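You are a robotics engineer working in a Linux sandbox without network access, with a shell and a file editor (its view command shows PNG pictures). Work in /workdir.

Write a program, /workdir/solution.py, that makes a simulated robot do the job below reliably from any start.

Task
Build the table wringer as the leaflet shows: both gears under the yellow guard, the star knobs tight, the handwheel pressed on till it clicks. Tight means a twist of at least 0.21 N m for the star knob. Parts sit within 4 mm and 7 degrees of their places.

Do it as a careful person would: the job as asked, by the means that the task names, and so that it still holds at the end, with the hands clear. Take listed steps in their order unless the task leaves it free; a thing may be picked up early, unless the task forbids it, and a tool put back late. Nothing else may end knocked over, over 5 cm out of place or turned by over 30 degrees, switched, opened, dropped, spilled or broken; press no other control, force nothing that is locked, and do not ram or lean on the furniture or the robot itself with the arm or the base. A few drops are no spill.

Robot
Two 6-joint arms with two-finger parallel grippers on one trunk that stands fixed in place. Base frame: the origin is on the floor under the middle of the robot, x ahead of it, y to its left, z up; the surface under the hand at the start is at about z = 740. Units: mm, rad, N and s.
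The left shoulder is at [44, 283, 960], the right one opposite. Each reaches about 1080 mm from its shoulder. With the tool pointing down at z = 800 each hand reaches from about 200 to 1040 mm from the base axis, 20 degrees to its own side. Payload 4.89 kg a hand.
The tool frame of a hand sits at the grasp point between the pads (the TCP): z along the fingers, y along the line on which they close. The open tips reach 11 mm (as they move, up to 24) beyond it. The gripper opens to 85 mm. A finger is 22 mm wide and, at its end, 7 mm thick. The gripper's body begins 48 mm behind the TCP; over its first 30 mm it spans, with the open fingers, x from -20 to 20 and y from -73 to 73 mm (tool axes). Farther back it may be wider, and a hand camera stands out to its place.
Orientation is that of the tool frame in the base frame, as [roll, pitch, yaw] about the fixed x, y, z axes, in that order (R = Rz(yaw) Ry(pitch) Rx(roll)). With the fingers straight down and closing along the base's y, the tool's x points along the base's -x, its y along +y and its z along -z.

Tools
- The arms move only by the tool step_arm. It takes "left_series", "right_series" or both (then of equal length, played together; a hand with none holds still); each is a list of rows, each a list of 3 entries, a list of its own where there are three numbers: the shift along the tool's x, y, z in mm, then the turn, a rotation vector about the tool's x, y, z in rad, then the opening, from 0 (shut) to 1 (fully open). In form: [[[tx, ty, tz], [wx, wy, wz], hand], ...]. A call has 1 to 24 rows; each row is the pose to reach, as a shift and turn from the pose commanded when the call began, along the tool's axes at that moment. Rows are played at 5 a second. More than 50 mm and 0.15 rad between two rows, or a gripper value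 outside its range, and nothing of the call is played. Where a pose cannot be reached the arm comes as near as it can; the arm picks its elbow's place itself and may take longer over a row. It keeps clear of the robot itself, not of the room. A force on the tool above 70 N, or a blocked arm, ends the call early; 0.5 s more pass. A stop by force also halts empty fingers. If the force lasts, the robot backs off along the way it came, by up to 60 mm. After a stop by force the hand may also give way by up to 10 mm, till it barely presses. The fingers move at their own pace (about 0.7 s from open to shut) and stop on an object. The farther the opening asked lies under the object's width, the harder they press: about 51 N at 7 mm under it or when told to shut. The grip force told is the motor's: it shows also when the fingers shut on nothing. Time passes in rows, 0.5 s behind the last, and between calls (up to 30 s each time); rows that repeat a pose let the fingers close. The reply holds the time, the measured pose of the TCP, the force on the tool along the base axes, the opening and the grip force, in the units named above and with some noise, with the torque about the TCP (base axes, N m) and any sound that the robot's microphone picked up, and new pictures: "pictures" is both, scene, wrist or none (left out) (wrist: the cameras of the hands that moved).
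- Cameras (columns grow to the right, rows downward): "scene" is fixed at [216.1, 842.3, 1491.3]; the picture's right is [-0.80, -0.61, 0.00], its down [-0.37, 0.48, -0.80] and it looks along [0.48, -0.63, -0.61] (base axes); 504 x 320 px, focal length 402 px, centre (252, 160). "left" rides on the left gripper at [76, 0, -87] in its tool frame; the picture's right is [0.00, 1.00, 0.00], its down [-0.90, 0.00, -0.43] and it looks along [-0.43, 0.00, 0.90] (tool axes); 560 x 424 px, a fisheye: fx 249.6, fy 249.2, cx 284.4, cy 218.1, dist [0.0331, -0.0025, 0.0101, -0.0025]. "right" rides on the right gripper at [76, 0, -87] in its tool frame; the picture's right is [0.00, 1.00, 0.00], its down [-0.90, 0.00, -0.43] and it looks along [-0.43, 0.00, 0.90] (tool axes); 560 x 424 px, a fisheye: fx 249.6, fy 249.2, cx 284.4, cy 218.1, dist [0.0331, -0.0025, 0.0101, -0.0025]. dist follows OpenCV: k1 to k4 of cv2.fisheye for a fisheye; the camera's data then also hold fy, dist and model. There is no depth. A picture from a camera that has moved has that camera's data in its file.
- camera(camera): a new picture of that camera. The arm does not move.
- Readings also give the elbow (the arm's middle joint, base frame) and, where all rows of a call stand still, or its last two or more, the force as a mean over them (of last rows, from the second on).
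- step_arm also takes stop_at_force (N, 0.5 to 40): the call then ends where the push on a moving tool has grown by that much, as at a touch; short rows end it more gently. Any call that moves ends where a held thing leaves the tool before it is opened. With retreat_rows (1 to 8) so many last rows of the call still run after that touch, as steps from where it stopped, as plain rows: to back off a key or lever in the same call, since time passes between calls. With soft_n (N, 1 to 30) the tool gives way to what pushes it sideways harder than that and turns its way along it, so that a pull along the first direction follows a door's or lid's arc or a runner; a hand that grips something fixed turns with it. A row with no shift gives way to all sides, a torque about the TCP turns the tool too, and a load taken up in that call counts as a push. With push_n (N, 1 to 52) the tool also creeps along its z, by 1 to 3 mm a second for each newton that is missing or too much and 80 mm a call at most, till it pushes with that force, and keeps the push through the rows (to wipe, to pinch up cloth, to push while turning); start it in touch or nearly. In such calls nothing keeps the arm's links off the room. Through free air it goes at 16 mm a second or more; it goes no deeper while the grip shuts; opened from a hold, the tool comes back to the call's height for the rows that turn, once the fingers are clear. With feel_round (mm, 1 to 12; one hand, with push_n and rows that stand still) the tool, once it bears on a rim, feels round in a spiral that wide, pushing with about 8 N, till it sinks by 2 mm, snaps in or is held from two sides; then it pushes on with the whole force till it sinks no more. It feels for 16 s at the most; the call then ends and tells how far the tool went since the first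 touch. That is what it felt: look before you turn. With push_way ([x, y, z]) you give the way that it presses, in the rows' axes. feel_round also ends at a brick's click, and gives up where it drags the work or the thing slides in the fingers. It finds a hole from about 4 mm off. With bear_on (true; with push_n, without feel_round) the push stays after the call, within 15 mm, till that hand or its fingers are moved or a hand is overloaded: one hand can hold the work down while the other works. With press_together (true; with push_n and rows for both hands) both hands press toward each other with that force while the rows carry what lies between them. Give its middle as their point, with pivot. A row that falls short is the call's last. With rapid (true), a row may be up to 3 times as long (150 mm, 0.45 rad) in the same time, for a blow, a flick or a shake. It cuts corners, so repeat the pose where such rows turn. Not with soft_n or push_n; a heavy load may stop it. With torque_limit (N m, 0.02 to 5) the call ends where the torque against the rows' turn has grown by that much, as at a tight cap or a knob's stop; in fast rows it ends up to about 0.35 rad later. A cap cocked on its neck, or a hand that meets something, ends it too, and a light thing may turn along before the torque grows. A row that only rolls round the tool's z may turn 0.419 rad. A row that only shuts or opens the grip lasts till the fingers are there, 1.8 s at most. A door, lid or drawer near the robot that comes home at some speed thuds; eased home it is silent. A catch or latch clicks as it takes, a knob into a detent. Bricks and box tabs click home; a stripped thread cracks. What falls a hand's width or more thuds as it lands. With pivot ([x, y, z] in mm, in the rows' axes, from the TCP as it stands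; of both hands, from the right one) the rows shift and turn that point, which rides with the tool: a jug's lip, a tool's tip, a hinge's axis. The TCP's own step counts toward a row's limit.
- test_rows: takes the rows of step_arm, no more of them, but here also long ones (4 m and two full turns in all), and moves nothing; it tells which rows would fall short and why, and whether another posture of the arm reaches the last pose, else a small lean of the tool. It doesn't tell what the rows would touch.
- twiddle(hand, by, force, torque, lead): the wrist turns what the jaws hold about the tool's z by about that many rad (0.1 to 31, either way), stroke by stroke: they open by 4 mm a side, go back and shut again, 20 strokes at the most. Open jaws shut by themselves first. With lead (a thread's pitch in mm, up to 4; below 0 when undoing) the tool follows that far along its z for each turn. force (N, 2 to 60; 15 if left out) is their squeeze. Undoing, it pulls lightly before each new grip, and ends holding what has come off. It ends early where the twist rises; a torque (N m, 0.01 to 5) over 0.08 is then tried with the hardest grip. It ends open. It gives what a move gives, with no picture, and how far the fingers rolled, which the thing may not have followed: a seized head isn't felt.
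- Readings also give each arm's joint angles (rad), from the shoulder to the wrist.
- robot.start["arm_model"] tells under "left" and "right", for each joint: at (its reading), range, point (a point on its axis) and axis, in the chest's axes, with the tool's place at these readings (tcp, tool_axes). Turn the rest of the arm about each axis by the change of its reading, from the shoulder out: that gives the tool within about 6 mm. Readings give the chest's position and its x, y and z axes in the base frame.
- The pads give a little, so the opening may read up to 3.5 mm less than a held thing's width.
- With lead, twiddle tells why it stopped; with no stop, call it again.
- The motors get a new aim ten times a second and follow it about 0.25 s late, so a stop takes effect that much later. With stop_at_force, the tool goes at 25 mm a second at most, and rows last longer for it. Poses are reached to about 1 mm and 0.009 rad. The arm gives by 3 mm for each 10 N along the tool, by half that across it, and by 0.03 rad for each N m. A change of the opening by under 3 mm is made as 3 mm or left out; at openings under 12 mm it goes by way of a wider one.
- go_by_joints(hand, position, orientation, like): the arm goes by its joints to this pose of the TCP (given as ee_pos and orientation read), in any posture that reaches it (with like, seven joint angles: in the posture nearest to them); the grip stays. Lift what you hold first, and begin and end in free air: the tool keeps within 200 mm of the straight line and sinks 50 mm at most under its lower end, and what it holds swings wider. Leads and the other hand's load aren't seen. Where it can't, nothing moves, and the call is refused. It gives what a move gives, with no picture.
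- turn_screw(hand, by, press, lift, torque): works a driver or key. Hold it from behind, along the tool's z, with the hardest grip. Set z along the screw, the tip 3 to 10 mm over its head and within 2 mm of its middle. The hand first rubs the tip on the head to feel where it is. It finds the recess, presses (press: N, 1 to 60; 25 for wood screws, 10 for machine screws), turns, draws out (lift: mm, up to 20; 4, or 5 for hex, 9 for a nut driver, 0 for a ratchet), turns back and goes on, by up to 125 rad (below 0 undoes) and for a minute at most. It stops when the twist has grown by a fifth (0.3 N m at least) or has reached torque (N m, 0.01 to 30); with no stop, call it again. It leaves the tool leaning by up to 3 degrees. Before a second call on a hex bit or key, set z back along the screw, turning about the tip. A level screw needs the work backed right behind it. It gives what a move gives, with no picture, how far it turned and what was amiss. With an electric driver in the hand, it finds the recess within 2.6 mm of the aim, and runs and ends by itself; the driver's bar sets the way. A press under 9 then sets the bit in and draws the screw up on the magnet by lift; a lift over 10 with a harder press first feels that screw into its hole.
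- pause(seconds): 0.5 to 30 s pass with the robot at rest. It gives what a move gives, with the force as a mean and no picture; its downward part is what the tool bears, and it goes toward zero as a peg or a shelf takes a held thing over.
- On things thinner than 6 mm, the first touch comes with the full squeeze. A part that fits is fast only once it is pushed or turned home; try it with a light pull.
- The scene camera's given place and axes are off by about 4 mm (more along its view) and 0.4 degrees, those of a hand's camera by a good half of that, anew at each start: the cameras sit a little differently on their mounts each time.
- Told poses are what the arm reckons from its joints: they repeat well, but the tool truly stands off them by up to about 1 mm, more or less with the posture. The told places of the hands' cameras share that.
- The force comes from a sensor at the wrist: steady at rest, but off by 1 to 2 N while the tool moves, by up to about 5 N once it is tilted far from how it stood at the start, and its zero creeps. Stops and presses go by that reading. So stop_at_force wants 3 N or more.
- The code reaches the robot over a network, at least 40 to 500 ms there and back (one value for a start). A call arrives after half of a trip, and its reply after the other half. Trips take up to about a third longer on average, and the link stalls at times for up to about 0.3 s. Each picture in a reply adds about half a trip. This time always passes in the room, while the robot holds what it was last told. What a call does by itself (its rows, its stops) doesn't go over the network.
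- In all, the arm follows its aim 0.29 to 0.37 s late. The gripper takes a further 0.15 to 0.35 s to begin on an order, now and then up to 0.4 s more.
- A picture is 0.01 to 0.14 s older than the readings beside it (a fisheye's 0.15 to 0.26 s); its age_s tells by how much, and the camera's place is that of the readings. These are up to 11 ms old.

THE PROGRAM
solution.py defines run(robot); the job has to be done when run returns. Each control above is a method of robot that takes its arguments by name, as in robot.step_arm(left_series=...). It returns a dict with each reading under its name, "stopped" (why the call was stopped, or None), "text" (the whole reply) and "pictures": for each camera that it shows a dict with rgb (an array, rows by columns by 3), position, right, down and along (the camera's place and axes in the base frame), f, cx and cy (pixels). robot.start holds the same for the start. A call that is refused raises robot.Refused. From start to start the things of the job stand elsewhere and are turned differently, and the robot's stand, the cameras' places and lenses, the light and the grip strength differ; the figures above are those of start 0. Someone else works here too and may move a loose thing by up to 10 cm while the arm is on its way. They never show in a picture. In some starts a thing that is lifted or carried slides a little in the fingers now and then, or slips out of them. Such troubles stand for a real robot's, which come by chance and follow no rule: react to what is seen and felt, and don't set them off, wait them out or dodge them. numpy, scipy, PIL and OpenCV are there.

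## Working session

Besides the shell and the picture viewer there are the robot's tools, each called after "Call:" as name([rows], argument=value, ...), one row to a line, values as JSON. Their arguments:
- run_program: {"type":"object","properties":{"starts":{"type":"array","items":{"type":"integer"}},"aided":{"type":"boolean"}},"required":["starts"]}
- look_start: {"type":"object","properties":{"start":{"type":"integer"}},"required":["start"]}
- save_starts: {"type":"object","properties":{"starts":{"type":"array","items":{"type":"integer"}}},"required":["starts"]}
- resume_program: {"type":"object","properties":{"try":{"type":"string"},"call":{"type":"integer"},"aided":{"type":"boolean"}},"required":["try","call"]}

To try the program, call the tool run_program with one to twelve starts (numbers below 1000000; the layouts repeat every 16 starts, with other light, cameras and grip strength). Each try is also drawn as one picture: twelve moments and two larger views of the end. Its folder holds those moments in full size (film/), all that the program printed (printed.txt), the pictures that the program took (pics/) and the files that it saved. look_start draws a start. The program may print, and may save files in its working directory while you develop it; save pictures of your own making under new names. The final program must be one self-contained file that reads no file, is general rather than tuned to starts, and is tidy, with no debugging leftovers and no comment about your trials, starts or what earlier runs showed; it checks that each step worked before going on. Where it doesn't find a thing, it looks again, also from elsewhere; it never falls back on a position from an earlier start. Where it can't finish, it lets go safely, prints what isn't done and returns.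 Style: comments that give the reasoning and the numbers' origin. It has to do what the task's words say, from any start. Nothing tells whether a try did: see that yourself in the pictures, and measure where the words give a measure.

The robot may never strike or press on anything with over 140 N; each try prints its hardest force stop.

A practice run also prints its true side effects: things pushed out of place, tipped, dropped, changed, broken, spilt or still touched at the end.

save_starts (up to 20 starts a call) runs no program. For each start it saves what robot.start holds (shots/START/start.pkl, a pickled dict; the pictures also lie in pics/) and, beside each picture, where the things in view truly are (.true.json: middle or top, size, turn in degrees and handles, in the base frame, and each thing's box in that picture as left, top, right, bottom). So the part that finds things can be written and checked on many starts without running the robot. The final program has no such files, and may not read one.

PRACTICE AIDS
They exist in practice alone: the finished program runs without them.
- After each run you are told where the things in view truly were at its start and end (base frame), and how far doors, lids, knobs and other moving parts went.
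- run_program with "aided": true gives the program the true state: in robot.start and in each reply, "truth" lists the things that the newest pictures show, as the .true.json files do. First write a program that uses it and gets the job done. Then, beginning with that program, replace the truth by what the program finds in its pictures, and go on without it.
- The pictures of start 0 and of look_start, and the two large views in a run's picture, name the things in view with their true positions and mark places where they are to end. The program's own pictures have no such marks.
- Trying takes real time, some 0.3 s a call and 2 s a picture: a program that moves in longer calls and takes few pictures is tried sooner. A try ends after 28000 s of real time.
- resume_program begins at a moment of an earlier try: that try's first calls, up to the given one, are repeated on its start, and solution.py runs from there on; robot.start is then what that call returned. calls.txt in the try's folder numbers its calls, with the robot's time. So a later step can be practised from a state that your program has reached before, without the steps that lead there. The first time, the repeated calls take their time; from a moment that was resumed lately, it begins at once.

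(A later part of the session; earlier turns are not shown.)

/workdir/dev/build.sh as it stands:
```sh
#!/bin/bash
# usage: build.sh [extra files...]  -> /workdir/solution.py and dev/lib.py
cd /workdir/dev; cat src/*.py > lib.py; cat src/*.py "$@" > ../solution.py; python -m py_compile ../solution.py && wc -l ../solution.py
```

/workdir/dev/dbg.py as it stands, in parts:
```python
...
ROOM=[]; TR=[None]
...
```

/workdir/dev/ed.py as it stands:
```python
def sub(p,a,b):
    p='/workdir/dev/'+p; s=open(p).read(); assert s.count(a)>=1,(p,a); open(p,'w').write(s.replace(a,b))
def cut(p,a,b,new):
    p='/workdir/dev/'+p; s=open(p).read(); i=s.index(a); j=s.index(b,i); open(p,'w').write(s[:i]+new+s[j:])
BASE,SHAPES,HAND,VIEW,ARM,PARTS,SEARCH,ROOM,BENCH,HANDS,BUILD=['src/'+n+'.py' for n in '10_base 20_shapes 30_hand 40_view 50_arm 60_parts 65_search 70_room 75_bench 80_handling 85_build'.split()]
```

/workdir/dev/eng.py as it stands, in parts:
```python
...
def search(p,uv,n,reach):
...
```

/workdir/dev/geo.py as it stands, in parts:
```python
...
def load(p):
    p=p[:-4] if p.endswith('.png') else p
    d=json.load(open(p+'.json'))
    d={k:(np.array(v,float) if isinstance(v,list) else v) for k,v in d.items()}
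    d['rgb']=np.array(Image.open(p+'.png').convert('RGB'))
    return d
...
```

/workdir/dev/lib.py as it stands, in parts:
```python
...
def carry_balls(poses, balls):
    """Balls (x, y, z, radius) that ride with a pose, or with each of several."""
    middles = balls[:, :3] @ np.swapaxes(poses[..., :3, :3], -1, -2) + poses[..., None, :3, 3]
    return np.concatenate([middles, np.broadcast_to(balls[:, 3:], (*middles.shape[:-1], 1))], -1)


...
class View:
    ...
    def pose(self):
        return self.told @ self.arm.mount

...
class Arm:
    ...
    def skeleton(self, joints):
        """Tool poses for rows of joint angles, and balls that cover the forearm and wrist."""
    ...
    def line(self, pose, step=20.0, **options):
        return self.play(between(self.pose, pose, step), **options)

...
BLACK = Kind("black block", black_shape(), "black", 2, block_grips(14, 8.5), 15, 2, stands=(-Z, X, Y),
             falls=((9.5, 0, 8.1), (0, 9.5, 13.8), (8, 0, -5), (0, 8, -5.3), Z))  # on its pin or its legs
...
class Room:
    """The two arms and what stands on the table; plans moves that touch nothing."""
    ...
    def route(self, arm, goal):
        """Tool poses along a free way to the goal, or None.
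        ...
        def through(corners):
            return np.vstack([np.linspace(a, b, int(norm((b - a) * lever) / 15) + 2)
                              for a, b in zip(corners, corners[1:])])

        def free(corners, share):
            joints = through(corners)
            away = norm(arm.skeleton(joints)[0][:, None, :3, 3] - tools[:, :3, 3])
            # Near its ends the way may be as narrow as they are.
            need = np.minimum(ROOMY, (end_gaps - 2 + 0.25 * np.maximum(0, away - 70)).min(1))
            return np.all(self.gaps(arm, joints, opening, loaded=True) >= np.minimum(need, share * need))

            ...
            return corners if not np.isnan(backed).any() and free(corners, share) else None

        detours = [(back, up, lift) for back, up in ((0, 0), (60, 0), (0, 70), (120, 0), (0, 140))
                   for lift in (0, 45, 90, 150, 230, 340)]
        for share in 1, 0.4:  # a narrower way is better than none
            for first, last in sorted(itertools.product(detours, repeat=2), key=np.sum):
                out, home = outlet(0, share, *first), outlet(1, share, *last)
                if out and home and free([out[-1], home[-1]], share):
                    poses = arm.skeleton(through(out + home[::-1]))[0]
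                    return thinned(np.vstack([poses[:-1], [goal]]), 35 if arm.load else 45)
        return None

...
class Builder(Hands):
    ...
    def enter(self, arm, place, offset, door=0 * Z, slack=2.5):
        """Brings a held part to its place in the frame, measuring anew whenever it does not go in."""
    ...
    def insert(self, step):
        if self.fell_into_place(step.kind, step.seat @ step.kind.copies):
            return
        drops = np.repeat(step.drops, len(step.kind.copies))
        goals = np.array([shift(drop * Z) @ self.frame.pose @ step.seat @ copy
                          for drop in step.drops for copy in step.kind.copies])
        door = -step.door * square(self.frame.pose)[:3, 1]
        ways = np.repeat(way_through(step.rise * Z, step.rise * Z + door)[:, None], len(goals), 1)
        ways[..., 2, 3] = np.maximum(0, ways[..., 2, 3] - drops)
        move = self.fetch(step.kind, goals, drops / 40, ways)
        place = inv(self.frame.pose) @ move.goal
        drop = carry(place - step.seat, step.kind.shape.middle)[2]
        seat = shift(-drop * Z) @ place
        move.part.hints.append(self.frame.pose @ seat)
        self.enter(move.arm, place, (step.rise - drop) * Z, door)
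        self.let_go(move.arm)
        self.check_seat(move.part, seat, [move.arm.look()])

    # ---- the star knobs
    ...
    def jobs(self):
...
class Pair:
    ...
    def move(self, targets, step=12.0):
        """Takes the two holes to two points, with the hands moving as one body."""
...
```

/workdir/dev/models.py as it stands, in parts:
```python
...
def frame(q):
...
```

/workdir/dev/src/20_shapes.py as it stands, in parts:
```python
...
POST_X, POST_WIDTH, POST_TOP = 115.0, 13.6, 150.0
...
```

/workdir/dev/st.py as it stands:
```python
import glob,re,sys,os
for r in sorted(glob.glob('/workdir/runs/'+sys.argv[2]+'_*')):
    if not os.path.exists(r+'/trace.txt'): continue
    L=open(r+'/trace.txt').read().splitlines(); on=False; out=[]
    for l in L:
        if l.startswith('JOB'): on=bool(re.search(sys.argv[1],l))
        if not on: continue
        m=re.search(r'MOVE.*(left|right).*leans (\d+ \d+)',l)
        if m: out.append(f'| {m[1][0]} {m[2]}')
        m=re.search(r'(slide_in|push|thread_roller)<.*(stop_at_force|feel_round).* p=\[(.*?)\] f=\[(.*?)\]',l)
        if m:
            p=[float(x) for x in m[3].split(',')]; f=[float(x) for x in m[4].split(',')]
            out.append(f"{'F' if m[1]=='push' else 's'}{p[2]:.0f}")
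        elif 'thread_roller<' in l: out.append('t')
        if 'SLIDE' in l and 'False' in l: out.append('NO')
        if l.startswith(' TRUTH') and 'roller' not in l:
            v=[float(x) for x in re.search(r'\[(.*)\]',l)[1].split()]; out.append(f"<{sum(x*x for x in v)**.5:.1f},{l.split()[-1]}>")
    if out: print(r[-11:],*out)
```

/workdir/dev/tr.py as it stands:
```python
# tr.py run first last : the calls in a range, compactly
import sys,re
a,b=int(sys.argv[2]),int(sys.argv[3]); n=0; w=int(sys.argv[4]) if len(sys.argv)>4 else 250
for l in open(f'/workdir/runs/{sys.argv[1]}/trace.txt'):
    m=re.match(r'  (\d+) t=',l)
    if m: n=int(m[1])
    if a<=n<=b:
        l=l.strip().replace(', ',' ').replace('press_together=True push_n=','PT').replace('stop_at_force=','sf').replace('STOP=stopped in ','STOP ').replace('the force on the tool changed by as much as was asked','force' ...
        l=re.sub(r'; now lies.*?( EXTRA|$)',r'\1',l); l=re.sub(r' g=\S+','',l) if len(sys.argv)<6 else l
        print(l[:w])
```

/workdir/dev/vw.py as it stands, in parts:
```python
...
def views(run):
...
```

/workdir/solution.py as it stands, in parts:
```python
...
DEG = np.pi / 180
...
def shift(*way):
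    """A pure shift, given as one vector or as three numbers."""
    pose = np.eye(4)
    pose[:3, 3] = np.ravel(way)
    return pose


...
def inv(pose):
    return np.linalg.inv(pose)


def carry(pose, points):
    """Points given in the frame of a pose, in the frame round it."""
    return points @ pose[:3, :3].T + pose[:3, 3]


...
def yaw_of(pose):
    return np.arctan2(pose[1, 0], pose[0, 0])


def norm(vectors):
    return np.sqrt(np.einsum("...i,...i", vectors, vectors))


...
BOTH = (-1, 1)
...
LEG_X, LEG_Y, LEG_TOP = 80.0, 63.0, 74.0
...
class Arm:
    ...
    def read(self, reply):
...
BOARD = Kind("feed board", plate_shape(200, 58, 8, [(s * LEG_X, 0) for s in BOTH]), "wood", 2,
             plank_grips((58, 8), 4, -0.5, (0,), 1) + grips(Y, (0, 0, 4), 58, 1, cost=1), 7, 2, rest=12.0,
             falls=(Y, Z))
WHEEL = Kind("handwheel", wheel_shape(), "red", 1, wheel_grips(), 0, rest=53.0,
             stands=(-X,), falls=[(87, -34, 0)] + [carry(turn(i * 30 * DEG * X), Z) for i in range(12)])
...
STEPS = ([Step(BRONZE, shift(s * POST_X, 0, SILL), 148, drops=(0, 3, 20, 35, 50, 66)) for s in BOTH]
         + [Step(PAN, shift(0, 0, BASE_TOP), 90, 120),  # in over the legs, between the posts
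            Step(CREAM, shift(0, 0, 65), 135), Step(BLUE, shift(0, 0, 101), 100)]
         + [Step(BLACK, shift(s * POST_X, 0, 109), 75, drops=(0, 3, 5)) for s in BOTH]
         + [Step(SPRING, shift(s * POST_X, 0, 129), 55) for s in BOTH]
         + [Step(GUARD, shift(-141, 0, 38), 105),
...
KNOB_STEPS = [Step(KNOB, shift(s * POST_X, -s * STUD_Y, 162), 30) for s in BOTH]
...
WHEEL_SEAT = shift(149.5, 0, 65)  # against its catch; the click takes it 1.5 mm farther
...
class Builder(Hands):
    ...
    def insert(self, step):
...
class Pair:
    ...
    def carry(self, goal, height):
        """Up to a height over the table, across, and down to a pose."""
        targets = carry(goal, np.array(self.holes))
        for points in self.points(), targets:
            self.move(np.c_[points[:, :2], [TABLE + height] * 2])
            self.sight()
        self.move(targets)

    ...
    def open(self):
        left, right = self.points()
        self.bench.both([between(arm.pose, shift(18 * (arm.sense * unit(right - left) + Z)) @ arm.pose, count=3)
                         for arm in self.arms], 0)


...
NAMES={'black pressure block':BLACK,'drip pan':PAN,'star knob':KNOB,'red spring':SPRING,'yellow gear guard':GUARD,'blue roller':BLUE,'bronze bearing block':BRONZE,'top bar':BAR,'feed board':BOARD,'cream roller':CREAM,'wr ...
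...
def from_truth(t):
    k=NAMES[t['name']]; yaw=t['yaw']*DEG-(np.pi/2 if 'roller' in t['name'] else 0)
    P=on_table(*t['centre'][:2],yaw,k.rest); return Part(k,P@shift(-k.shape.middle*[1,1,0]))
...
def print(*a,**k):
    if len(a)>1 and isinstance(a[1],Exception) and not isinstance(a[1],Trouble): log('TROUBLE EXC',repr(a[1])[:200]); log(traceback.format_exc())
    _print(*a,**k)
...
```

```bash
cd /workdir/dev; python st.py 'bronze' '041'; python st.py 'cream|blue' '041'; grep -n -E "MOVE bronze|SLIDE bronze|FIT|LOAD" /workdir/runs/041_start81/trace.txt | sed -n 7,26p | cut -c1-190
```

```text
041_start80 | l 50 50 s821 <0.2,0> | l 20 20 s869 <1.2,0>
041_start81 | l 50 50 s916 F835 s821 <0.4,0> | l 50 50 s903 F901 s900 F899 NO s901 F900 NO s901 F900 NO | l 50 50 s821 <0.3,0>
041_start82 | l 30 30 s867 <1.9,0> | l 0 0 s868 <0.5,0>
041_start83 | r 50 50 s819 <0.9,0> | r 0 0 s868 <1.4,0>
041_start84 | l 10 10 s869 <1.8,0> | l 20 20 s870 <0.5,0>
041_start85 | l 10 10 s869 <1.1,0> | r 20 20 s870 <0.8,0>
041_start86 | l 10 10 s869 <1.0,0> | l 20 20 s920 F868 <1.4,0>
041_start87 | l 50 50 s822 <1.1,0> | l 10 10 s870 <1.0,0>
041_start88 | l 10 10 s870 <1.2,0> | l 10 10 | r 20 20 s920 F869 <1.7,0>
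041_start89 | l 50 50 s821 <1.5,0> | l 20 20 | r 50 50 s916 F836 s820 <2.2,0>
041_start90 | l 10 10 s871 <2.2,0> | l 50 50 s917 F836 s822 <2.6,0>
041_start91 | l 50 50 s821 <0.6,0> | l 50 50 s821 <1.0,0>
041_start80 | l 15 7 t t t t s819 | l 8 8 t t t t s855
041_start81 | l 0 23 t t s819 | l 8 15 | l 2 15 t t s892 F884 s884 F857
041_start82 | l 8 22 t t s818 | l 7 7 t t t t s855
041_start83 | l 15 15 t t t t s818 | r 7 7 t t s857
041_start84 | l 15 15 t t s820 | l 7 15 t t s854
041_start85 | l 8 15 t t s886 F817 | l 7 15 t t t t s854
041_start86 | l 15 8 t t t t s820 F818 | l 7 7 t t s855
041_start87 | l 0 23 t t s903 F823 s821 | l 8 7 t t s854
041_start88 | l 0 23 t t t t s818 | l 8 15 t t s855
041_start89 | l 15 15 t t t t t t s818 | r 7 8 t t s854
041_start90 | l 0 7 t t t t s818 | l 8 7 t t s854
041_start91 | l 15 7 t t s820 | l 7 7 t t t t s855
66: FIT measure frame [59, 60] 0.65 d=[-0.3, 0.4, 0.2, 0.0, -0.0, 0.0]
72: FIT measure frame [66, 67] 0.69 d=[-0.4, 5.2, -0.0, -0.0, -0.0, 0.0]
75: MOVE bronze block left cost 4.0 from [858.8, 613.2, 740.0, -0.0, -0.0, 127.9] to [903.3, 189.5, 796.0, 0.0, 0.0, 96.0] leans 50 50 skew 0
77: FIT grasp bronze block [70] 0.79 d=[2.0, 1.6, -0.2, -0.0, -0.0, -1.2]
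83: FIT sight_load bronze block [76] 0.87 d=[0.1, -0.3, -0.3, 0.6, 0.0, -0.0]
84: FIT measure frame [76] 0.71 d=[0.2, -0.1, -0.1, -0.0, -0.0, 0.2]
90: SLIDE bronze block True [0.3, 1.3, -1.1, 0.6, 0.3, 0.0]
96: MOVE bronze block left cost 4.0 from [683.4, 222.7, 740.0, 0.0, -0.0, 86.4] to [927.4, -39.4, 796.0, 0.0, 0.0, 96.1] leans 50 50 skew 0
98: FIT grasp bronze block [86] 0.90 d=[0.6, 2.8, -0.2, -0.0, 0.0, -0.4]
104: FIT sight_load bronze block [92] 0.85 d=[0.5, -0.6, -0.1, 0.2, -0.0, -0.0]
105: FIT measure frame [92] 0.71 d=[-0.7, 0.7, -0.3, -0.0, -0.0, -0.3]
113: SLIDE bronze block False [-2.1, 2.8, 122.7, -4.4, 0.1, 0.5]
116: FIT sight_load bronze block [102] 0.59 d=[-0.1, -0.0, 0.3, -0.1, 0.0, -0.0]
117: FIT measure frame [102] 0.74 d=[0.1, -0.1, -0.0, -0.0, -0.0, -0.1]
123: SLIDE bronze block False [-2.1, -3.4, 126.0, -1.5, -0.3, -0.4]
126: FIT sight_load bronze block [110] 0.63 d=[0.0, 0.0, -0.1, -0.1, 0.0, -0.0]
127: FIT measure frame [110] 0.73 d=[0.1, 0.0, 0.0, -0.0, -0.0, 0.1]
133: SLIDE bronze block False [0.7, 0.7, 123.9, -1.3, -0.1, -0.6]
153: FREEFIT bronze block 26 guesses [134, 136, 139] 0.82 at [677. 222. 750.] up [0. 0. 1.] 8s
156: MOVE bronze block left cost 4.0 from [677.1, 222.1, 740.0, -0.0, -0.0, -94.4] to [927.4, -40.3, 796.0, -0.0, -0.0, -83.9] leans 50 50 skew 0
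```

```bash
cd /workdir/dev; python tr.py 041_start81 85 116 170; python tr.py 041_start81 140 152 170; python vw.py 041_start81 92,102 2 o
```

```text
85 t=198.7 travel<grasp l6 p=[610.5 227.7 808.1] f=[-0.7 2.5 -2.6] o=36.4
FIT grasp bronze block [86] 0.90 d=[0.6 2.8 -0.2 -0.0 0.0 -0.4]
87 t=199.9 grasp<grasp l2 p=[638.1 226.1 782.7] f=[-0.8 2.4 -2.4] o=36.4
88 t=201.6 grasp<grasp l2 sf10 p=[658.0 225.7 765.8] f=[-0.9 2.4 -2.1] o=36.4
89 t=203.7 grip<grasp l1 p=[657.9 225.7 765.7] f=[-0.9 2.3 -2.0] o=24.4
90 t=204.7 take<fetch l2 p=[657.6 225.8 806.3] f=[-0.7 2.6 -3.5] o=24.4
91 t=208.9 travel<bring_over l15 p=[903.6 -44.2 948.5] f=[-0.8 2.7 -3.5] o=24.4
FIT sight_load bronze block [92] 0.85 d=[0.5 -0.6 -0.1 0.2 -0.0 -0.0]
FIT measure frame [92] 0.71 d=[-0.7 0.7 -0.3 -0.0 -0.0 -0.3]
93 t=210.5 slide_in<enter l1 p=[904.6 -40.7 949.2] f=[-0.9 2.4 -3.2] o=24.4 m=[-0.18 -0.26 -0.29]
94 t=211.3 slide_in<enter l1 p=[903.5 -41.6 943.9] f=[-1.0 2.5 -2.9] o=24.4 m=[-0.21 -0.23 -0.31]
95 t=214.1 slide_in<enter l13 sf10 p=[902.9 -42.3 903.4] f=[-4.2 3.7 -2.7] o=24.4 m=[-0.23 -0.22 -0.3] STOP row 6 (left hand): force
96 t=231.4 push<slide_in l2 push_n=10 feel_round=4 p=[903.4 -42.3 900.8] f=[-14.6 10.4 3.6] o=24.4 m=[-0.15 -0.38 -0.08] EXTRA={'the left tool went since the first touch'
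97 t=232.6 slide_in<enter l9 sf10 p=[903.5 -42.3 900.3] f=[-4.8 4.9 -1.9] o=24.4 m=[-0.23 -0.32 -0.39] STOP row 2 (left hand): force
98 t=249.9 push<slide_in l2 push_n=10 feel_round=4 p=[903.3 -42.3 899.0] f=[12.6 4.5 5.7] o=24.4 m=[-0.14 -0.62 -0.53] EXTRA={'the left tool went since the first touch': 
99 t=251.6 slide_in<enter l5 p=[899.7 -44.3 942.5] f=[-0.9 2.7 -4.0] o=24.4 m=[-0.17 -0.3 -0.37]
SLIDE bronze block False [-2.1 2.8 122.7 -4.4 0.1 0.5]
100 t=252.4 enter<insert l1 p=[899.7 -44.2 942.8] f=[-1.1 2.7 -4.0] o=24.4
101 t=253.3 travel<bring_over l1 p=[903.7 -40.6 949.5] f=[-1.3 2.9 -3.5] o=24.4
FIT sight_load bronze block [102] 0.59 d=[-0.1 -0.0 0.3 -0.1 0.0 -0.0]
FIT measure frame [102] 0.74 d=[0.1 -0.1 -0.0 -0.0 -0.0 -0.1]
103 t=254.9 slide_in<enter l1 p=[903.9 -42.1 949.5] f=[-1.0 2.8 -3.8] o=24.4 m=[-0.24 -0.3 -0.34]
104 t=255.7 slide_in<enter l1 p=[903.8 -42.3 944.3] f=[-1.1 2.4 -3.4] o=24.4 m=[-0.21 -0.27 -0.27]
105 t=258.7 slide_in<enter l13 sf10 p=[903.3 -42.3 901.1] f=[-1.0 2.6 -1.6] o=24.4 m=[-0.21 -0.25 -0.29] STOP row 6 (left hand): force
106 t=275.9 push<slide_in l2 push_n=10 feel_round=4 p=[903.4 -42.5 900.5] f=[-12.0 10.2 0.9] o=24.4 m=[-0.18 -0.34 -0.06] EXTRA={'the left tool went since the first touch
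107 t=277.6 slide_in<enter l5 p=[906.7 -43.3 947.0] f=[-1.1 2.4 -3.8] o=24.4 m=[-0.18 -0.33 -0.29]
SLIDE bronze block False [-2.1 -3.4 126.0 -1.5 -0.3 -0.4]
108 t=278.5 enter<insert l1 p=[906.6 -43.4 946.9] f=[-1.0 2.4 -3.7] o=24.4
109 t=279.5 travel<bring_over l1 p=[903.4 -41.2 949.6] f=[-1.2 2.4 -3.5] o=24.4
FIT sight_load bronze block [110] 0.63 d=[0.0 0.0 -0.1 -0.1 0.0 -0.0]
FIT measure frame [110] 0.73 d=[0.1 0.0 0.0 -0.0 -0.0 0.1]
111 t=281.1 slide_in<enter l1 p=[904.6 -42.3 949.8] f=[-0.9 2.6 -3.6] o=24.4 m=[-0.24 -0.26 -0.31]
112 t=281.9 slide_in<enter l1 p=[903.6 -41.7 944.6] f=[-1.4 2.3 -3.3] o=24.4 m=[-0.18 -0.31 -0.28]
113 t=284.9 slide_in<enter l13 sf10 p=[903.6 -42.0 901.1] f=[-0.5 2.4 -2.2] o=24.4 m=[-0.2 -0.31 -0.28] STOP row 6 (left hand): force
114 t=302.1 push<slide_in l2 push_n=10 feel_round=4 p=[903.3 -41.0 900.2] f=[2.6 1.9 3.8] o=24.4 m=[-0.25 -0.43 -0.22] EXTRA={'the left tool went since the first touch': 
115 t=303.8 slide_in<enter l5 p=[902.7 -41.0 945.2] f=[-1.0 2.6 -3.9] o=24.4 m=[-0.21 -0.33 -0.33]
SLIDE bronze block False [0.7 0.7 123.9 -1.3 -0.1 -0.6]
116 t=304.7 enter<insert l1 p=[903.1 -41.0 944.9] f=[-1.2 2.8 -3.9] o=24.4
TROUBLE the bronze block does not go in
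140 t=368.3 travel<park r19 p=[522.5 -501.1 1035.5] f=[0.4 0.2 -0.4] o=85.2
MOVE bronze block left cost 4.0 from [677.1 222.1 740.0 -0.0 -0.0 -94.4] to [927.4 -40.3 796.0 -0.0 -0.0 -83.9] leans 50 50 skew 0
141 t=372.1 travel<grasp l11 p=[603.1 230.0 808.5] f=[-0.6 2.6 -2.4] o=35.2
FIT grasp bronze block [142] 0.89 d=[-0.7 0.6 0.0 -0.0 -0.0 -0.1]
143 t=373.6 grasp<grasp l3 p=[635.5 225.8 782.1] f=[-0.6 2.4 -2.3] o=35.2
144 t=375.2 grasp<grasp l2 sf10 p=[655.0 224.3 766.9] f=[-1.2 3.0 -2.5] o=35.2
145 t=376.7 grip<grasp l1 p=[655.0 224.3 766.9] f=[-0.8 2.6 -2.3] o=24.4
146 t=377.8 take<fetch l2 p=[654.7 224.4 807.1] f=[-0.6 2.9 -3.3] o=24.4
147 t=381.9 travel<bring_over l15 p=[903.0 -42.5 953.2] f=[-1.0 2.5 -3.2] o=24.4
FIT sight_load bronze block [148] 0.86 d=[-0.4 -0.2 -0.2 -0.4 0.0 -0.0]
FIT measure frame [148] 0.73 d=[-1.5 0.2 -0.2 -0.0 -0.0 -0.3]
149 t=383.5 slide_in<enter l1 p=[904.1 -42.2 950.6] f=[-1.1 2.6 -3.0] o=24.4 m=[-0.21 -0.22 -0.31]
150 t=384.4 slide_in<enter l1 p=[903.9 -40.9 944.9] f=[-0.9 2.8 -3.0] o=24.4 m=[-0.24 -0.24 -0.31]
151 t=390.0 slide_in<enter l13 sf10 p=[904.9 -41.9 821.3] f=[-0.8 2.6 -3.0] o=24.4 m=[-0.23 -0.21 -0.31]
SLIDE bronze block True [0.5 0.8 -1.4 0.2 -0.2 -0.2]
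152 t=391.3 grip<let_go l1 p=[904.9 -41.8 821.4] f=[-0.9 2.5 -2.3] o=36.4
[3, 5, 8, 10, 13, 15, 17, 19, 21, 23, 27, 29, 31, 33, 35, 37, 39, 42, 45, 51, 59, 60, 66, 67, 70, 76, 84, 86, 92, 102, 110, 124, 126, 129, 131, 134, 136, 139, 142, 148, 154, 156, 163, 172, 175, 181, 189, 191, 202, 204, 207, 209, 212, 214, 217, 220, 226, 237, 240, 247, 254, 257, 263, 270, 273, 279, 285, 287, 289, 291, 297, 304, 306, 312, 319, 321, 328, 334, 336, 342, 403, 409, 417, 423, 473, 480, 487, 488, 493, 494, 496, 497, 499, 500, 505, 506, 512, 513, 517, 524, 531, 532, 537, 538, 540, 541, 543, 544, 550, 551, 555, 561, 567]
```

View /workdir/view/a.png

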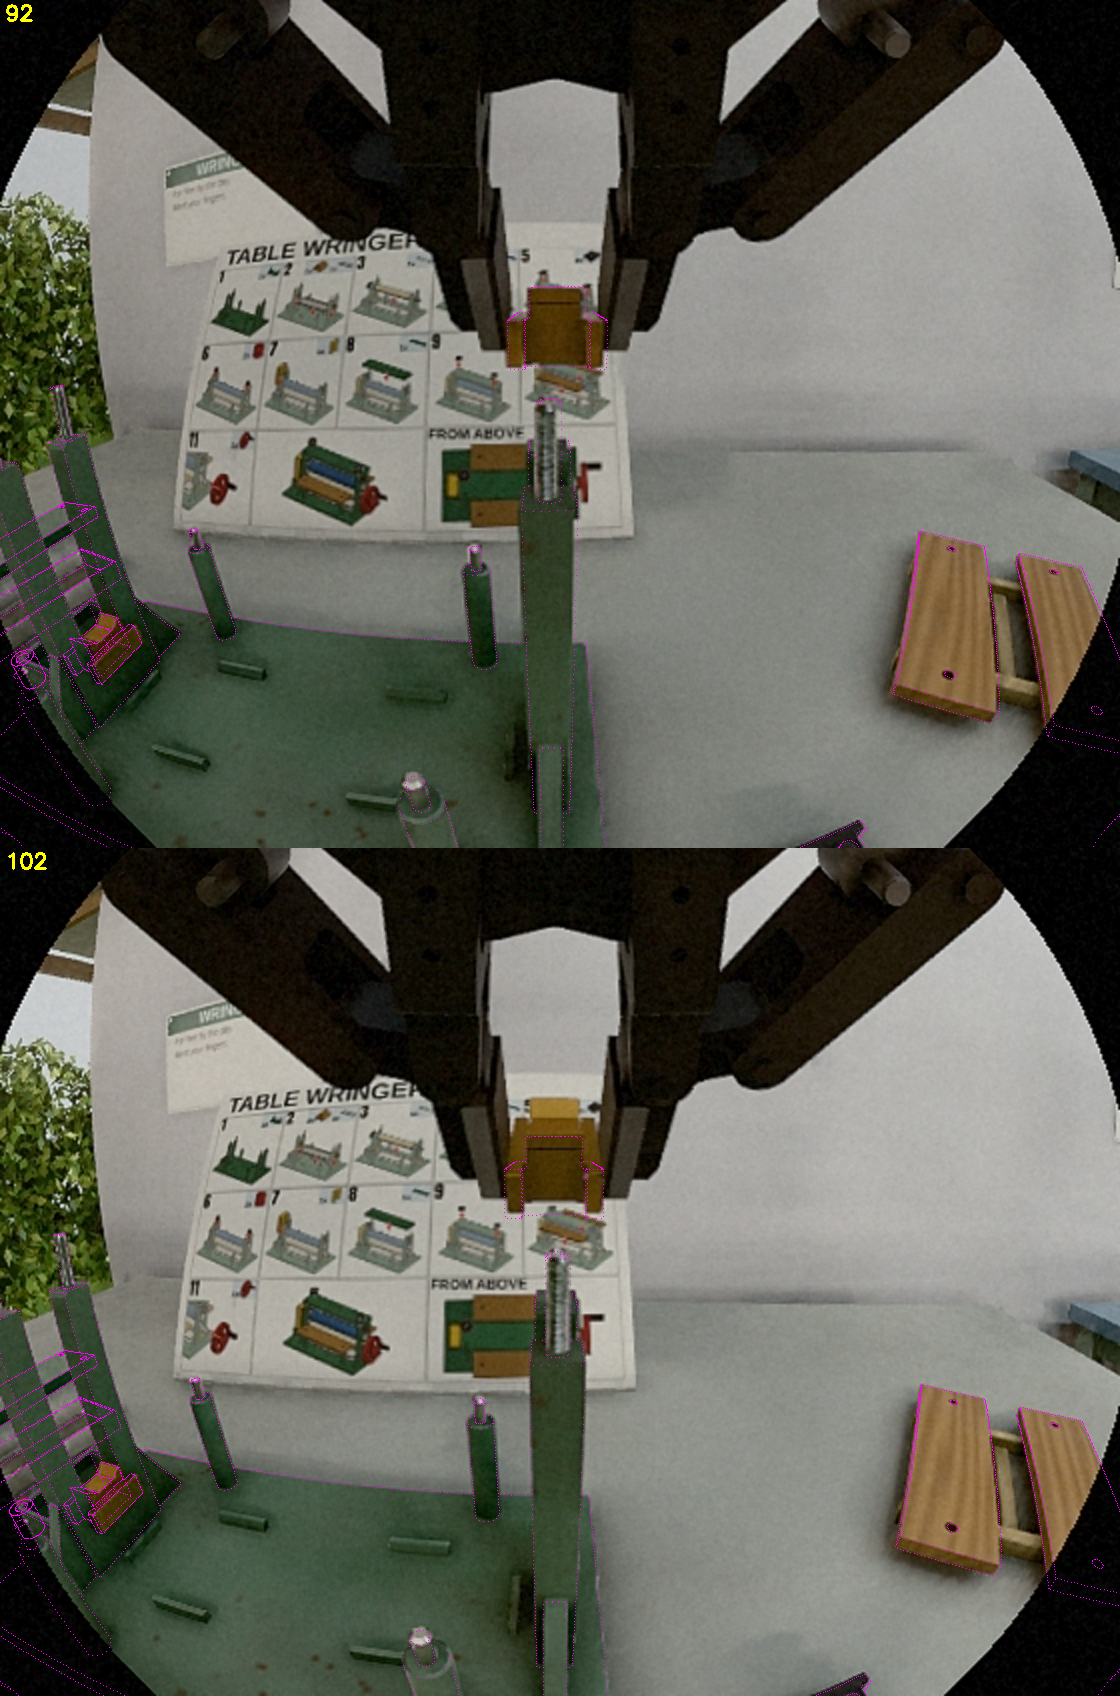

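```bash
cd /workdir/dev; cat > fin.py <<'EOF'
# final errors of all parts against their seats, from the last truth that shows them (aided runs)
import sys,glob,pickle,os; sys.path.insert(0,'/workdir')
from solution import *
seats=[(s.kind,s.seat) for s in STEPS+KNOB_STEPS]+[(BOARD,shift(0,s*LEG_Y,LEG_TOP)) for s in BOTH]+[(WHEEL,WHEEL_SEAT)]
A={}
for r in sorted(glob.glob('/workdir/runs/'+sys.argv[1]+'_*')):
    if not os.path.exists(r+'/views.pkl') or 'jobs done 19' not in open(r+'/printed.txt').read(): continue
    V=pickle.load(open(r+'/views.pkl','rb')); last={}
    import re
    c0=int(re.search(r'JOB 15 .* call (\d+)',open(r+'/trace.txt').read())[1])
    for v in V:
        if v['call']<c0: continue
        F=[t for t in v['truth'] or [] if t['name']=='wringer frame']
        if not F: continue
        F=from_truth(F[0]).pose
        for t in v['truth']:
            k=NAMES.get(t['name'],WHEEL if t['name']=='red handwheel' else None)
            for i,(kk,seat) in enumerate(seats):
                d=carry(inv(F),np.array(t['centre']))-carry(seat,kk.shape.middle)
                if kk is k and norm(d)<12: last[i]=np.r_[d,t['tilt'],(t['yaw']-yaw_of(F)/DEG+45)%90-45]
    for i in last: A.setdefault(i,[]).append((r[-2:],last[i]))
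for i in sorted(A):
    M=np.array([a[1] for a in A[i]]); med=np.median(M,0); dev=norm((M-med)[:,:3]); j=dev.argmax()
    print(f'{seats[i][0].name:13s} n={len(M)} med {med[:4].round(1)} maxdev {dev.max():.1f}@{A[i][j][0]} {(M[j]-med)[:3].round(1)} tilts {sorted(M[:,3].astype(int).tolist())[-4:]} yaw {np.abs(M[:,4]).max():.0f}')
EOF
python fin.py '0[34]*'; python - <<'EOF'
import pickle
V=pickle.load(open('/workdir/runs/041_start83/views.pkl','rb'))
for t in V[-1]['truth'][:3]: print(t)
EOF
```

```text
{'name': 'wringer frame', 'centre': [851.0, -9.0, 827.0], 'size': [300.0, 160.0, 175.0], 'yaw': -91.0, 'tilt': 0, 'foot_top_z': [740.0, 915.0]}
{'name': 'drip pan', 'centre': [851.0, -23.0, 762.0], 'size': [190.0, 56.0, 16.0], 'yaw': 89.0, 'tilt': 0, 'foot_top_z': [754.0, 770.0]}
{'name': 'bronze bearing block', 'centre': [850.0, -139.0, 786.0], 'size': [24.0, 36.0, 20.0], 'yaw': 89.0, 'tilt': 0, 'foot_top_z': [776.0, 796.0]}Traceback (most recent call last):
  File "/workdir/dev/fin.py", line 10, in <module>
    c0=int(re.search(r'JOB 15 .* call (\d+)',open(r+'/trace.txt').read())[1])
           ~~~~~~~~~~~~~~~~~~~~~~~~~~~~~~~~~~~~~~~~~~~~~~~~~~~~~~~~~~~~~~^^^
TypeError: 'NoneType' object is not subscriptable
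```

```bash
cd /workdir/dev; sed -i "s|^    c0=int.*|    m=re.search(r'JOB 15 .* call (\\\\d+)',open(r+'/trace.txt').read()); c0=int(m[1]) if m else 0|" fin.py; python fin.py '0[34]*'
```

```text
bronze block  n=26 med [-0.1  0.   0.   0. ] maxdev 1.3@84 [0.  1.3 0. ] tilts [0, 0, 0, 0] yaw 2
bronze block  n=26 med [0. 0. 0. 0.] maxdev 2.4@38 [1.  2.2 0. ] tilts [0, 0, 0, 0] yaw 1
drip pan      n=26 med [-0.   0.1  0.   0. ] maxdev 1.9@69 [-0.9 -1.6  0. ] tilts [0, 0, 0, 0] yaw 1
cream roller  n=26 med [-0.5 -0.4 -1.  90. ] maxdev 1.8@88 [1.1 1.5 0. ] tilts [90, 90, 90, 90] yaw 1
blue roller   n=26 med [-0.4  0.1 -1.  90. ] maxdev 2.2@89 [ 2.  -0.9  0. ] tilts [90, 90, 90, 90] yaw 1
black block   n=26 med [-0.   0.4 -0.2  1. ] maxdev 2.0@49 [ 0.3 -2.  -0. ] tilts [3, 3, 3, 5] yaw 0
black block   n=26 med [ 0.   0.3 -0.2  1. ] maxdev 1.7@36 [-0.8 -1.5  0. ] tilts [3, 3, 7, 7] yaw 0
spring        n=26 med [-0.   0.2  0.2  1. ] maxdev 2.7@89 [ 0.9  2.3 -1. ] tilts [3, 3, 3, 5] yaw 45
spring        n=26 med [ 0.  -0.6  0.2  1. ] maxdev 3.0@49 [1.  2.9 0. ] tilts [3, 3, 6, 7] yaw 44
guard         n=26 med [-0.  -0.  -0.5  0. ] maxdev 1.8@81 [ 0.2 -1.8  0. ] tilts [0, 0, 0, 0] yaw 1
top bar       n=26 med [0. 0. 0. 0.] maxdev 1.6@38 [1.  1.3 0. ] tilts [0, 0, 0, 180] yaw 1
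star knob     n=26 med [-0.1  0.1 -0.3  0. ] maxdev 1.3@90 [-0.2 -1.3  0. ] tilts [0, 0, 0, 0] yaw 45
star knob     n=26 med [-0.2 -0.3 -0.3  0. ] maxdev 2.1@38 [0.5 2.  0. ] tilts [0, 0, 0, 0] yaw 44
feed board    n=26 med [0.1 0.  0.  0. ] maxdev 1.5@36 [-0.7 -1.3  0. ] tilts [0, 0, 0, 0] yaw 1
feed board    n=26 med [-0.1 -0.1  0.   0. ] maxdev 1.4@62 [1.2 0.8 0. ] tilts [0, 0, 0, 0] yaw 0
handwheel     n=2 med [ 1.5  1.1 -2.  93. ] maxdev 1.0@38 [-0.  1.  0.] tilts [93, 93] yaw 3
```

```bash
cd /workdir/dev; cat > t.py <<'EOF'
import sys,glob,pickle,os,re; sys.path.insert(0,'/workdir')
from solution import *
seats=[(s.kind,s.seat) for s in STEPS]
for r in sorted(glob.glob('/workdir/runs/0[34]*_*')):
    if not os.path.exists(r+'/views.pkl') or not os.path.exists(r+'/trace.txt'): continue
    V=pickle.load(open(r+'/views.pkl','rb')); J={int(m[1]):int(m[2]) for m in re.finditer(r'JOB (\d+) .* call (\d+)',open(r+'/trace.txt').read())}
    H={}
    for v in V:
        F=[t for t in v['truth'] or [] if t['name']=='wringer frame']
        if not F: continue
        F=from_truth(F[0]).pose; job=max([j for j in J if J[j]<v['call']],default=0)
        for t in v['truth']:
            for i,(kk,seat) in enumerate(seats):
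                d=carry(inv(F),np.array(t['centre']))-carry(seat,kk.shape.middle)
                if kk is NAMES.get(t['name']) and norm(d)<6: H.setdefault(i,{})[job]=(d,t['tilt'],t)
    for i in 5,6:
        if i in H and max(x[1] for x in H[i].values())>=4:
            print(r[-11:],'black',i-5,'tilts',[f'{j}:{x[1]}' for j,x in H[i].items()],'d',list(H[i].values())[-1][0].round(1),'spring',list(H[i+2].values())[-1][0].round(1) if i+2 in H else '','blue',list(H[4].values())[-1][0].round(1),list(H[i].values())[-1][2]['foot_top_z'])
EOF
python t.py | sed "s/'//g"
```

```text
030_start33 black 0 tilts [7:5, 8:5, 9:6, 10:7, 11:7, 12:7, 13:7, 14:7, 15:7] d [-0.  -0.3  0.8] spring [-3.  -1.2  0.2] blue [ 0.5 -0.1 -1. ] [848.0, 880.0]
030_start33 black 1 tilts [8:1, 9:0, 10:3, 11:4, 12:4, 13:4, 14:4, 15:4] d [-0.  -1.3 -0.2] spring [-0.  -3.3 -0.8] blue [ 0.5 -0.1 -1. ] [848.0, 879.0]
030_start36 black 0 tilts [7:1, 8:1, 9:4, 10:3, 11:4, 12:4, 13:0, 14:0, 15:0, 16:0, 17:0] d [-1.1 -0.3 -0.2] spring [-1.1 -0.3 -0.8] blue [-1.5  0.1 -1. ] [849.0, 878.0]
030_start36 black 1 tilts [8:2, 9:3, 10:4, 11:4, 12:4, 13:2, 14:2, 15:2, 16:2, 17:2] d [-0.8 -1.2 -0.2] spring [-0.7 -2.2 -0.8] blue [-1.5  0.1 -1. ] [848.0, 878.0]
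030_start39 black 0 tilts [7:1, 8:1, 9:3, 10:4, 11:3, 12:3, 13:1, 14:0, 15:0, 16:0, 17:1] d [-1.   1.2 -0.2] spring [-1.   1.2  0.2] blue [-0.5 -0.9 -1. ] [848.0, 878.0]
030_start39 black 1 tilts [8:3, 9:0, 10:4, 11:4, 12:3, 13:1, 15:0, 16:0, 17:1] d [-1.   0.3 -0.2] spring [-1.  -0.7  0.2] blue [-0.5 -0.9 -1. ] [848.0, 878.0]
032_start49 black 1 tilts [8:1, 9:4, 10:0, 11:0, 12:1, 13:1, 14:1, 15:2, 16:2, 17:2] d [ 0.8  0.3 -0.2] spring [1.  2.3 0.2] blue [ 0.6  0.6 -1. ] [848.0, 878.0]
032_start53 black 0 tilts [7:1, 8:1, 9:2, 10:4] d [-0.  -0.5 -0.2] spring [ 0.  -2.5 -0.8] blue [ 1.5  0.2 -1. ] [848.0, 879.0]
032_start53 black 1 tilts [8:5, 9:6, 10:7] d [ 0.1 -0.5  0.8] spring  blue [ 1.5  0.2 -1. ] [848.0, 881.0]
033_start44 black 0 tilts [7:4, 8:4] d [0.3 0.2 1.8] spring  blue [-0.5 -0.4 -1. ] [849.0, 880.0]
033_start46 black 1 tilts [8:5, 9:5, 10:6, 11:6, 12:6, 13:6, 14:7, 15:7, 16:7, 17:7] d [ 0.  -0.3  0.8] spring [ 2.  -1.3  0.2] blue [ 0.5  0.9 -1. ] [847.0, 880.0]
034_start46 black 1 tilts [17:7] d [ 0.  -0.3  0.8] spring [ 2.  -1.3  0.2] blue [ 0.5  0.9 -1. ] [848.0, 880.0]
040_start67 black 0 tilts [7:1, 8:1, 9:1, 10:1, 11:1, 12:2, 13:2, 14:4, 15:4, 16:4] d [-0.  -1.5 -0.2] spring [ 0.  -2.5 -0.8] blue [ 1.5  1.2 -1. ] [847.0, 879.0]
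040_start67 black 1 tilts [8:1, 9:2, 10:1, 11:1, 12:2, 13:2, 14:4, 15:4, 16:4] d [ 1.1  0.6 -0.2] spring [ 0.1 -1.5 -0.8] blue [ 1.5  1.2 -1. ] [848.0, 879.0]
041_start80 black 0 tilts [7:5, 8:5, 9:5, 10:6, 11:6, 12:6, 13:6, 14:6, 15:0, 16:0, 17:2] d [-0.   1.3 -0.2] spring [-0.1  2.3  0.2] blue [-0.5  0.1 -1. ] [848.0, 878.0]
041_start81 black 1 tilts [8:1, 9:4, 10:2, 11:2, 12:2, 13:2, 14:3, 15:0, 16:0, 17:0] d [-0.1  1.4 -0.2] spring [-0.2  0.4  0.2] blue [ 0.6  0.6 -1. ] [849.0, 878.0]
041_start83 black 1 tilts [8:5, 9:6, 10:5, 11:5, 12:5, 13:5, 14:7, 15:7, 16:7, 17:7] d [0.  0.3 0.8] spring [ 3.  -0.7  0.2] blue [ 0.5  1.1 -1. ] [848.0, 880.0]
041_start87 black 0 tilts [7:3, 8:3, 9:3, 10:3, 11:3, 12:4, 13:4, 14:4, 15:3, 16:3, 17:3] d [-0.   0.3 -0.2] spring [-0.  -0.7 -0.8] blue [-0.5  1.1 -1. ] [848.0, 878.0]
041_start87 black 1 tilts [8:3, 9:3, 10:3, 11:3, 12:4, 13:4, 14:4, 15:3, 16:3, 17:3] d [ 0.  -0.7 -0.2] spring [ 0.1 -1.7 -0.8] blue [-0.5  1.1 -1. ] [848.0, 878.0]
041_start88 black 0 tilts [7:5, 8:5, 9:5, 10:6, 11:6, 12:6, 13:6, 14:7, 15:6, 16:6, 17:5] d [-0.1  1.2  0.8] spring [-2.1  1.3  0.2] blue [ 0.5 -0.2 -1. ] [848.0, 880.0]
041_start89 black 0 tilts [7:3, 8:3, 9:1, 10:4, 11:4, 12:4, 13:4, 14:4, 15:4, 16:4, 17:3] d [ 0.9  0.5 -0.2] spring [ 0.9  2.5 -0.8] blue [ 1.5 -0.8 -1. ] [848.0, 879.0]
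041_start91 black 1 tilts [8:3, 9:4, 10:3, 11:3, 12:3, 13:3, 14:2, 15:0, 16:0, 17:0] d [-0.7  0.  -0.2] spring [-0.6 -1.   0.2] blue [-0.4 -0.8 -1. ] [849.0, 878.0]
```

```bash
cd /workdir/dev; cat > e.py <<'EOF'
from ed import *
sub(BUILD,'''        self.enter(move.arm, place, (step.rise - drop) * Z, door)
''','''        self.enter(move.arm, place, (step.rise - drop) * Z, door)
        if step.kind is BLACK:  # at the inner end of its 2 mm of play it would sit askew on the roller's collar
            move.arm.line(shift(2 * step.seat[0, 3] / POST_X * self.frame.pose[:3, 0]) @ move.arm.pose, 1)
''')
sub(ROOM,'''                    poses = arm.skeleton(through(out + home[::-1]))[0]
''','''                    corners = out + home[::-1]
                    for late in (0.75, 0.5, 0.25) * bool(arm.load):  # a load climbs no sooner than it has to
                        ramp = [out[0], out[-1] + late * (home[-1] - out[-1]), home[-1]]
                        if free(ramp, share):
                            corners = ramp + home[1::-1]
                            break
                    poses = arm.skeleton(through(corners))[0]
''')
EOF
python e.py && ./build.sh dbg.py && cat ex.py | head -40; cat > t.py <<'EOF'
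from ex import *
import sys
_tr=Room.travel
def travel(s,arm,goal):
    if arm.load:
        w=s.route(arm,goal); m=carry_balls(w@arm.in_hand,np.array([[*arm.load.shape.middle,0]]))[:,0,:3]; a=arm.load.middle
        print(f'  {arm.load.kind.name[:8]:8s} x {a[0]:.0f} min {m[:,0].min():.0f} z',*(m[:,2]-740).round().astype(int))
    _tr(s,arm,goal)
Room.travel=travel
for n in map(int,sys.argv[1:]):
    b=load(n,2); S.TR[0]=open('/tmp/x.txt','w'); print('layout',n)
    for j in range(2,18): b.done=j; b.tried=collections.Counter(); b.jobs()[j][1]()
EOF
python t.py 2 3
```

```text
2778 ../solution.py
# helpers to look into the mock's last checkpoint of a layout
import mock,sys,os,glob
from mock import *
import re
def load(n,job=-1):
    mock.START=n; path=f'/tmp/m{n}/state%s.pkl'%re.findall(r'JOB .* call (\d+)',open(f'/tmp/m{n}/trace.txt').read())[job]
    os.makedirs('/tmp/m',exist_ok=True); os.chdir('/tmp/m'); S.ROOM.clear()
    robot=Logged(Mock(n))
    class U(pickle.Unpickler):
        def persistent_load(s,i): return robot if i=='robot' else getattr(S,i[1:]) if i[0]=='c' else KINDS[i[1:]] if i[0]=='k' else KINDS[i[1:]].shape
    b=U(open(path,'rb')).load(); S.ROOM.append(b); return b
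def nm(t): return getattr(getattr(t,'kind',None),'name','stand')
def why(b,arm,tools,opening,ignore=(),loaded=False):
    J=arm.joints(np.reshape(tools,(-1,4,4)))
    if np.isnan(J).any(): return 'unreachable'
    B=arm.balls(J,opening,loaded); H=hand_balls(round(opening)); out=[]
    for t in b.things+['table']:
        if t in ignore or t is arm.load: continue
        g=(B[...,2]-B[...,3]-TABLE+2) if t=='table' else t.gaps(B); g=g+3*(B[...,3]<6.5); i=np.unravel_index(g.argmin(),g.shape)
        out.append((float(round(g.min(),1)),t if t=='table' else nm(t),H[i[1]].round().tolist() if i[1]<len(H) else f'link{i[1]-len(H)}'))
    return sorted(out)[:2],'elbow %.2f'%J[:,2].min()
def plot(b,extra=()):
    im=np.full((700,1300,3),255,np.uint8); px=lambda p:np.c_[650-p[:,1],1200-p[:,0]].round().astype(np.int32)
    for t in sorted(b.things,key=lambda t:t.middle[2]):
        for p in t.shape.solids: cv2.polylines(im,[cv2.convexHull(px(carry(t.pose,p.corners)))],True,(0,0,0),1)
        cv2.putText(im,nm(t)[:6],tuple(px(t.middle[None])[0].tolist()),0,.4,(255,0,0))
    for x in range(600,1200,100): cv2.putText(im,str(x),(0,1200-x),0,.4,(0,0,255))
    for y in range(-600,601,100): cv2.putText(im,str(y),(650-y,695),0,.4,(0,0,255))
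    return im
def real(run,call):
    n=int(run.split('start')[1])%16; mock.START=n; os.makedirs('/tmp/m',exist_ok=True); os.chdir('/tmp/m'); S.ROOM.clear()
    return restore(Mock(n),run,call)
layout 2
  bronze b x 1042 min 839 z 85 108 140 161 163 166 169 172 176 180 184 189 194
  bronze b x 775 min 787 z 81 113 136 156 176 197 218 238 211 194
  drip pan x 969 min 719 z 67 87 106 125 144 164 183 202 221 239 237 236 234 232 230 228 226 224 222 221 219 217 215 213 211 209 208 206 204 202 200 199 197 195 193 192 190 188 186 185 183 181 179 178 176 174 173 141 112
  cream ro x 717 min 706 z 98 130 163 187 189 192 194 197 200 202 205 208 210 213 216 219 221 224 227 230 232 235 238 241 244 247 250 253 228 200
  blue rol x 652 min 658 z 82 98 115 132 150 168 186 204 207 211 214 217 221 224 228 231 234 238 241 244 248 251 254 257 231 201
  black bl x 810 min 819 z 64 73 83 93 103 113 123 134 144 155 166 178 188 199 210 221 198
  black bl x 749 min 765 z 65 76 89 103 118 135 152 166 180 195 210 226 243 260 277 295 313 331 349 368 387 360 338 315 292 262 230 198
  spring   x 648 min 665 z 62 75 88 101 114 127 140 153 166 179 192 205 218 203 194
  spring   x 725 min 745 z 76 103 132 163 194 226 213 194
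  guard    x 712 min 721 z 105 125 145 165 181 185 188 193 199 207 216 225 236 248 231 196 187
  top bar  x 935 min 769 z 60 75 89 104 118 133 147 162 177 191 206 221 235 250 264 279 293 308 322 295 262 229 196
  star kno x 800 min 811 z 78 108 132 156 180 205 222 222 221 219 217 215 212 209 205 201
  star kno x 655 min 682 z 62 75 89 103 119 134 154 173 193 212 231 201
  feed boa x 896 min 703 z 77 98 119 141 162 185 192 198 206 213 222 231 240 250 261 239 208 174 150 127 92 58
  feed boa x 892 min 669 z 69 83 96 109 122 136 148 161 174 193 211 216 221 226 231 236 241 245 250 240 215 187 154 121 89 58
  handwhee x 683 min 699 z 114 135 157 180 204 228 252 269 271 273 274 276 277 278 280 281 282 283 283 284 284 284 284 284 284 283 261 227 205 180 154 128 103 78 65
layout 3
  bronze b x 653 min 675 z 64 77 92 107 122 138 154 171 187 204 221 194
  bronze b x 654 min 651 z 77 95 105 115 125 135 145 155 165 175 185 195 205 215 225 203 194
  drip pan x 1007 min 971 z 47 47 46 46 46 46 46 47 48
  drip pan x 971 min 726 z 71 94 118 141 164 187 212 219 226 233 238 243 247 250 230 197 165 133 112
  cream ro x 726 min 722 z 92 121 143 165 187 210 234 212 200
  blue rol x 662 min 689 z 87 110 134 159 184 209 235 265 244 212 201
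  black bl x 635 min 664 z 72 90 110 133 144 152 161 171 181 191 202 211 221 230 240 250 260 271 281 292 302 278 251 224 198
  black bl x 958 min 846 z 85 115 145 156 167 177 186 195 198
  spring   x 716 min 740 z 68 88 109 131 154 178 203 194
  spring   x 709 min 738 z 56 64 72 80 89 99 109 117 125 134 143 152 161 170 179 189 198 207 216 225 233 242 250 258 234 203 194
  guard    x 860 min 846 z 100 115 130 146 161 176 188
  top bar  x 908 min 773 z 64 83 103 123 143 164 179 193 208 222 237 252 267 283 297 311 326 340 355 327 301 274 248 213 196
  star kno x 855 min 862 z 60 71 82 93 105 117 129 141 153 166 179 191 204 217 229 210 201
  star kno x 725 min 749 z 59 70 84 99 116 134 149 166 183 201 219 222 224 227 229 231 233 235 237 238 230 201
  feed boa x 773 min 682 z 85 113 142 171 186 201 217 233 248 264 279 295 277 247 218 186 162 139 115 80 58
  feed boa x 813 min 680 z 70 84 98 113 127 141 156 170 184 199 213 225 232 239 245 252 259 235 207 176 143 111 79 57
  handwhee x 678 min 714 z 101 110 93 81 72 67 65 65
```

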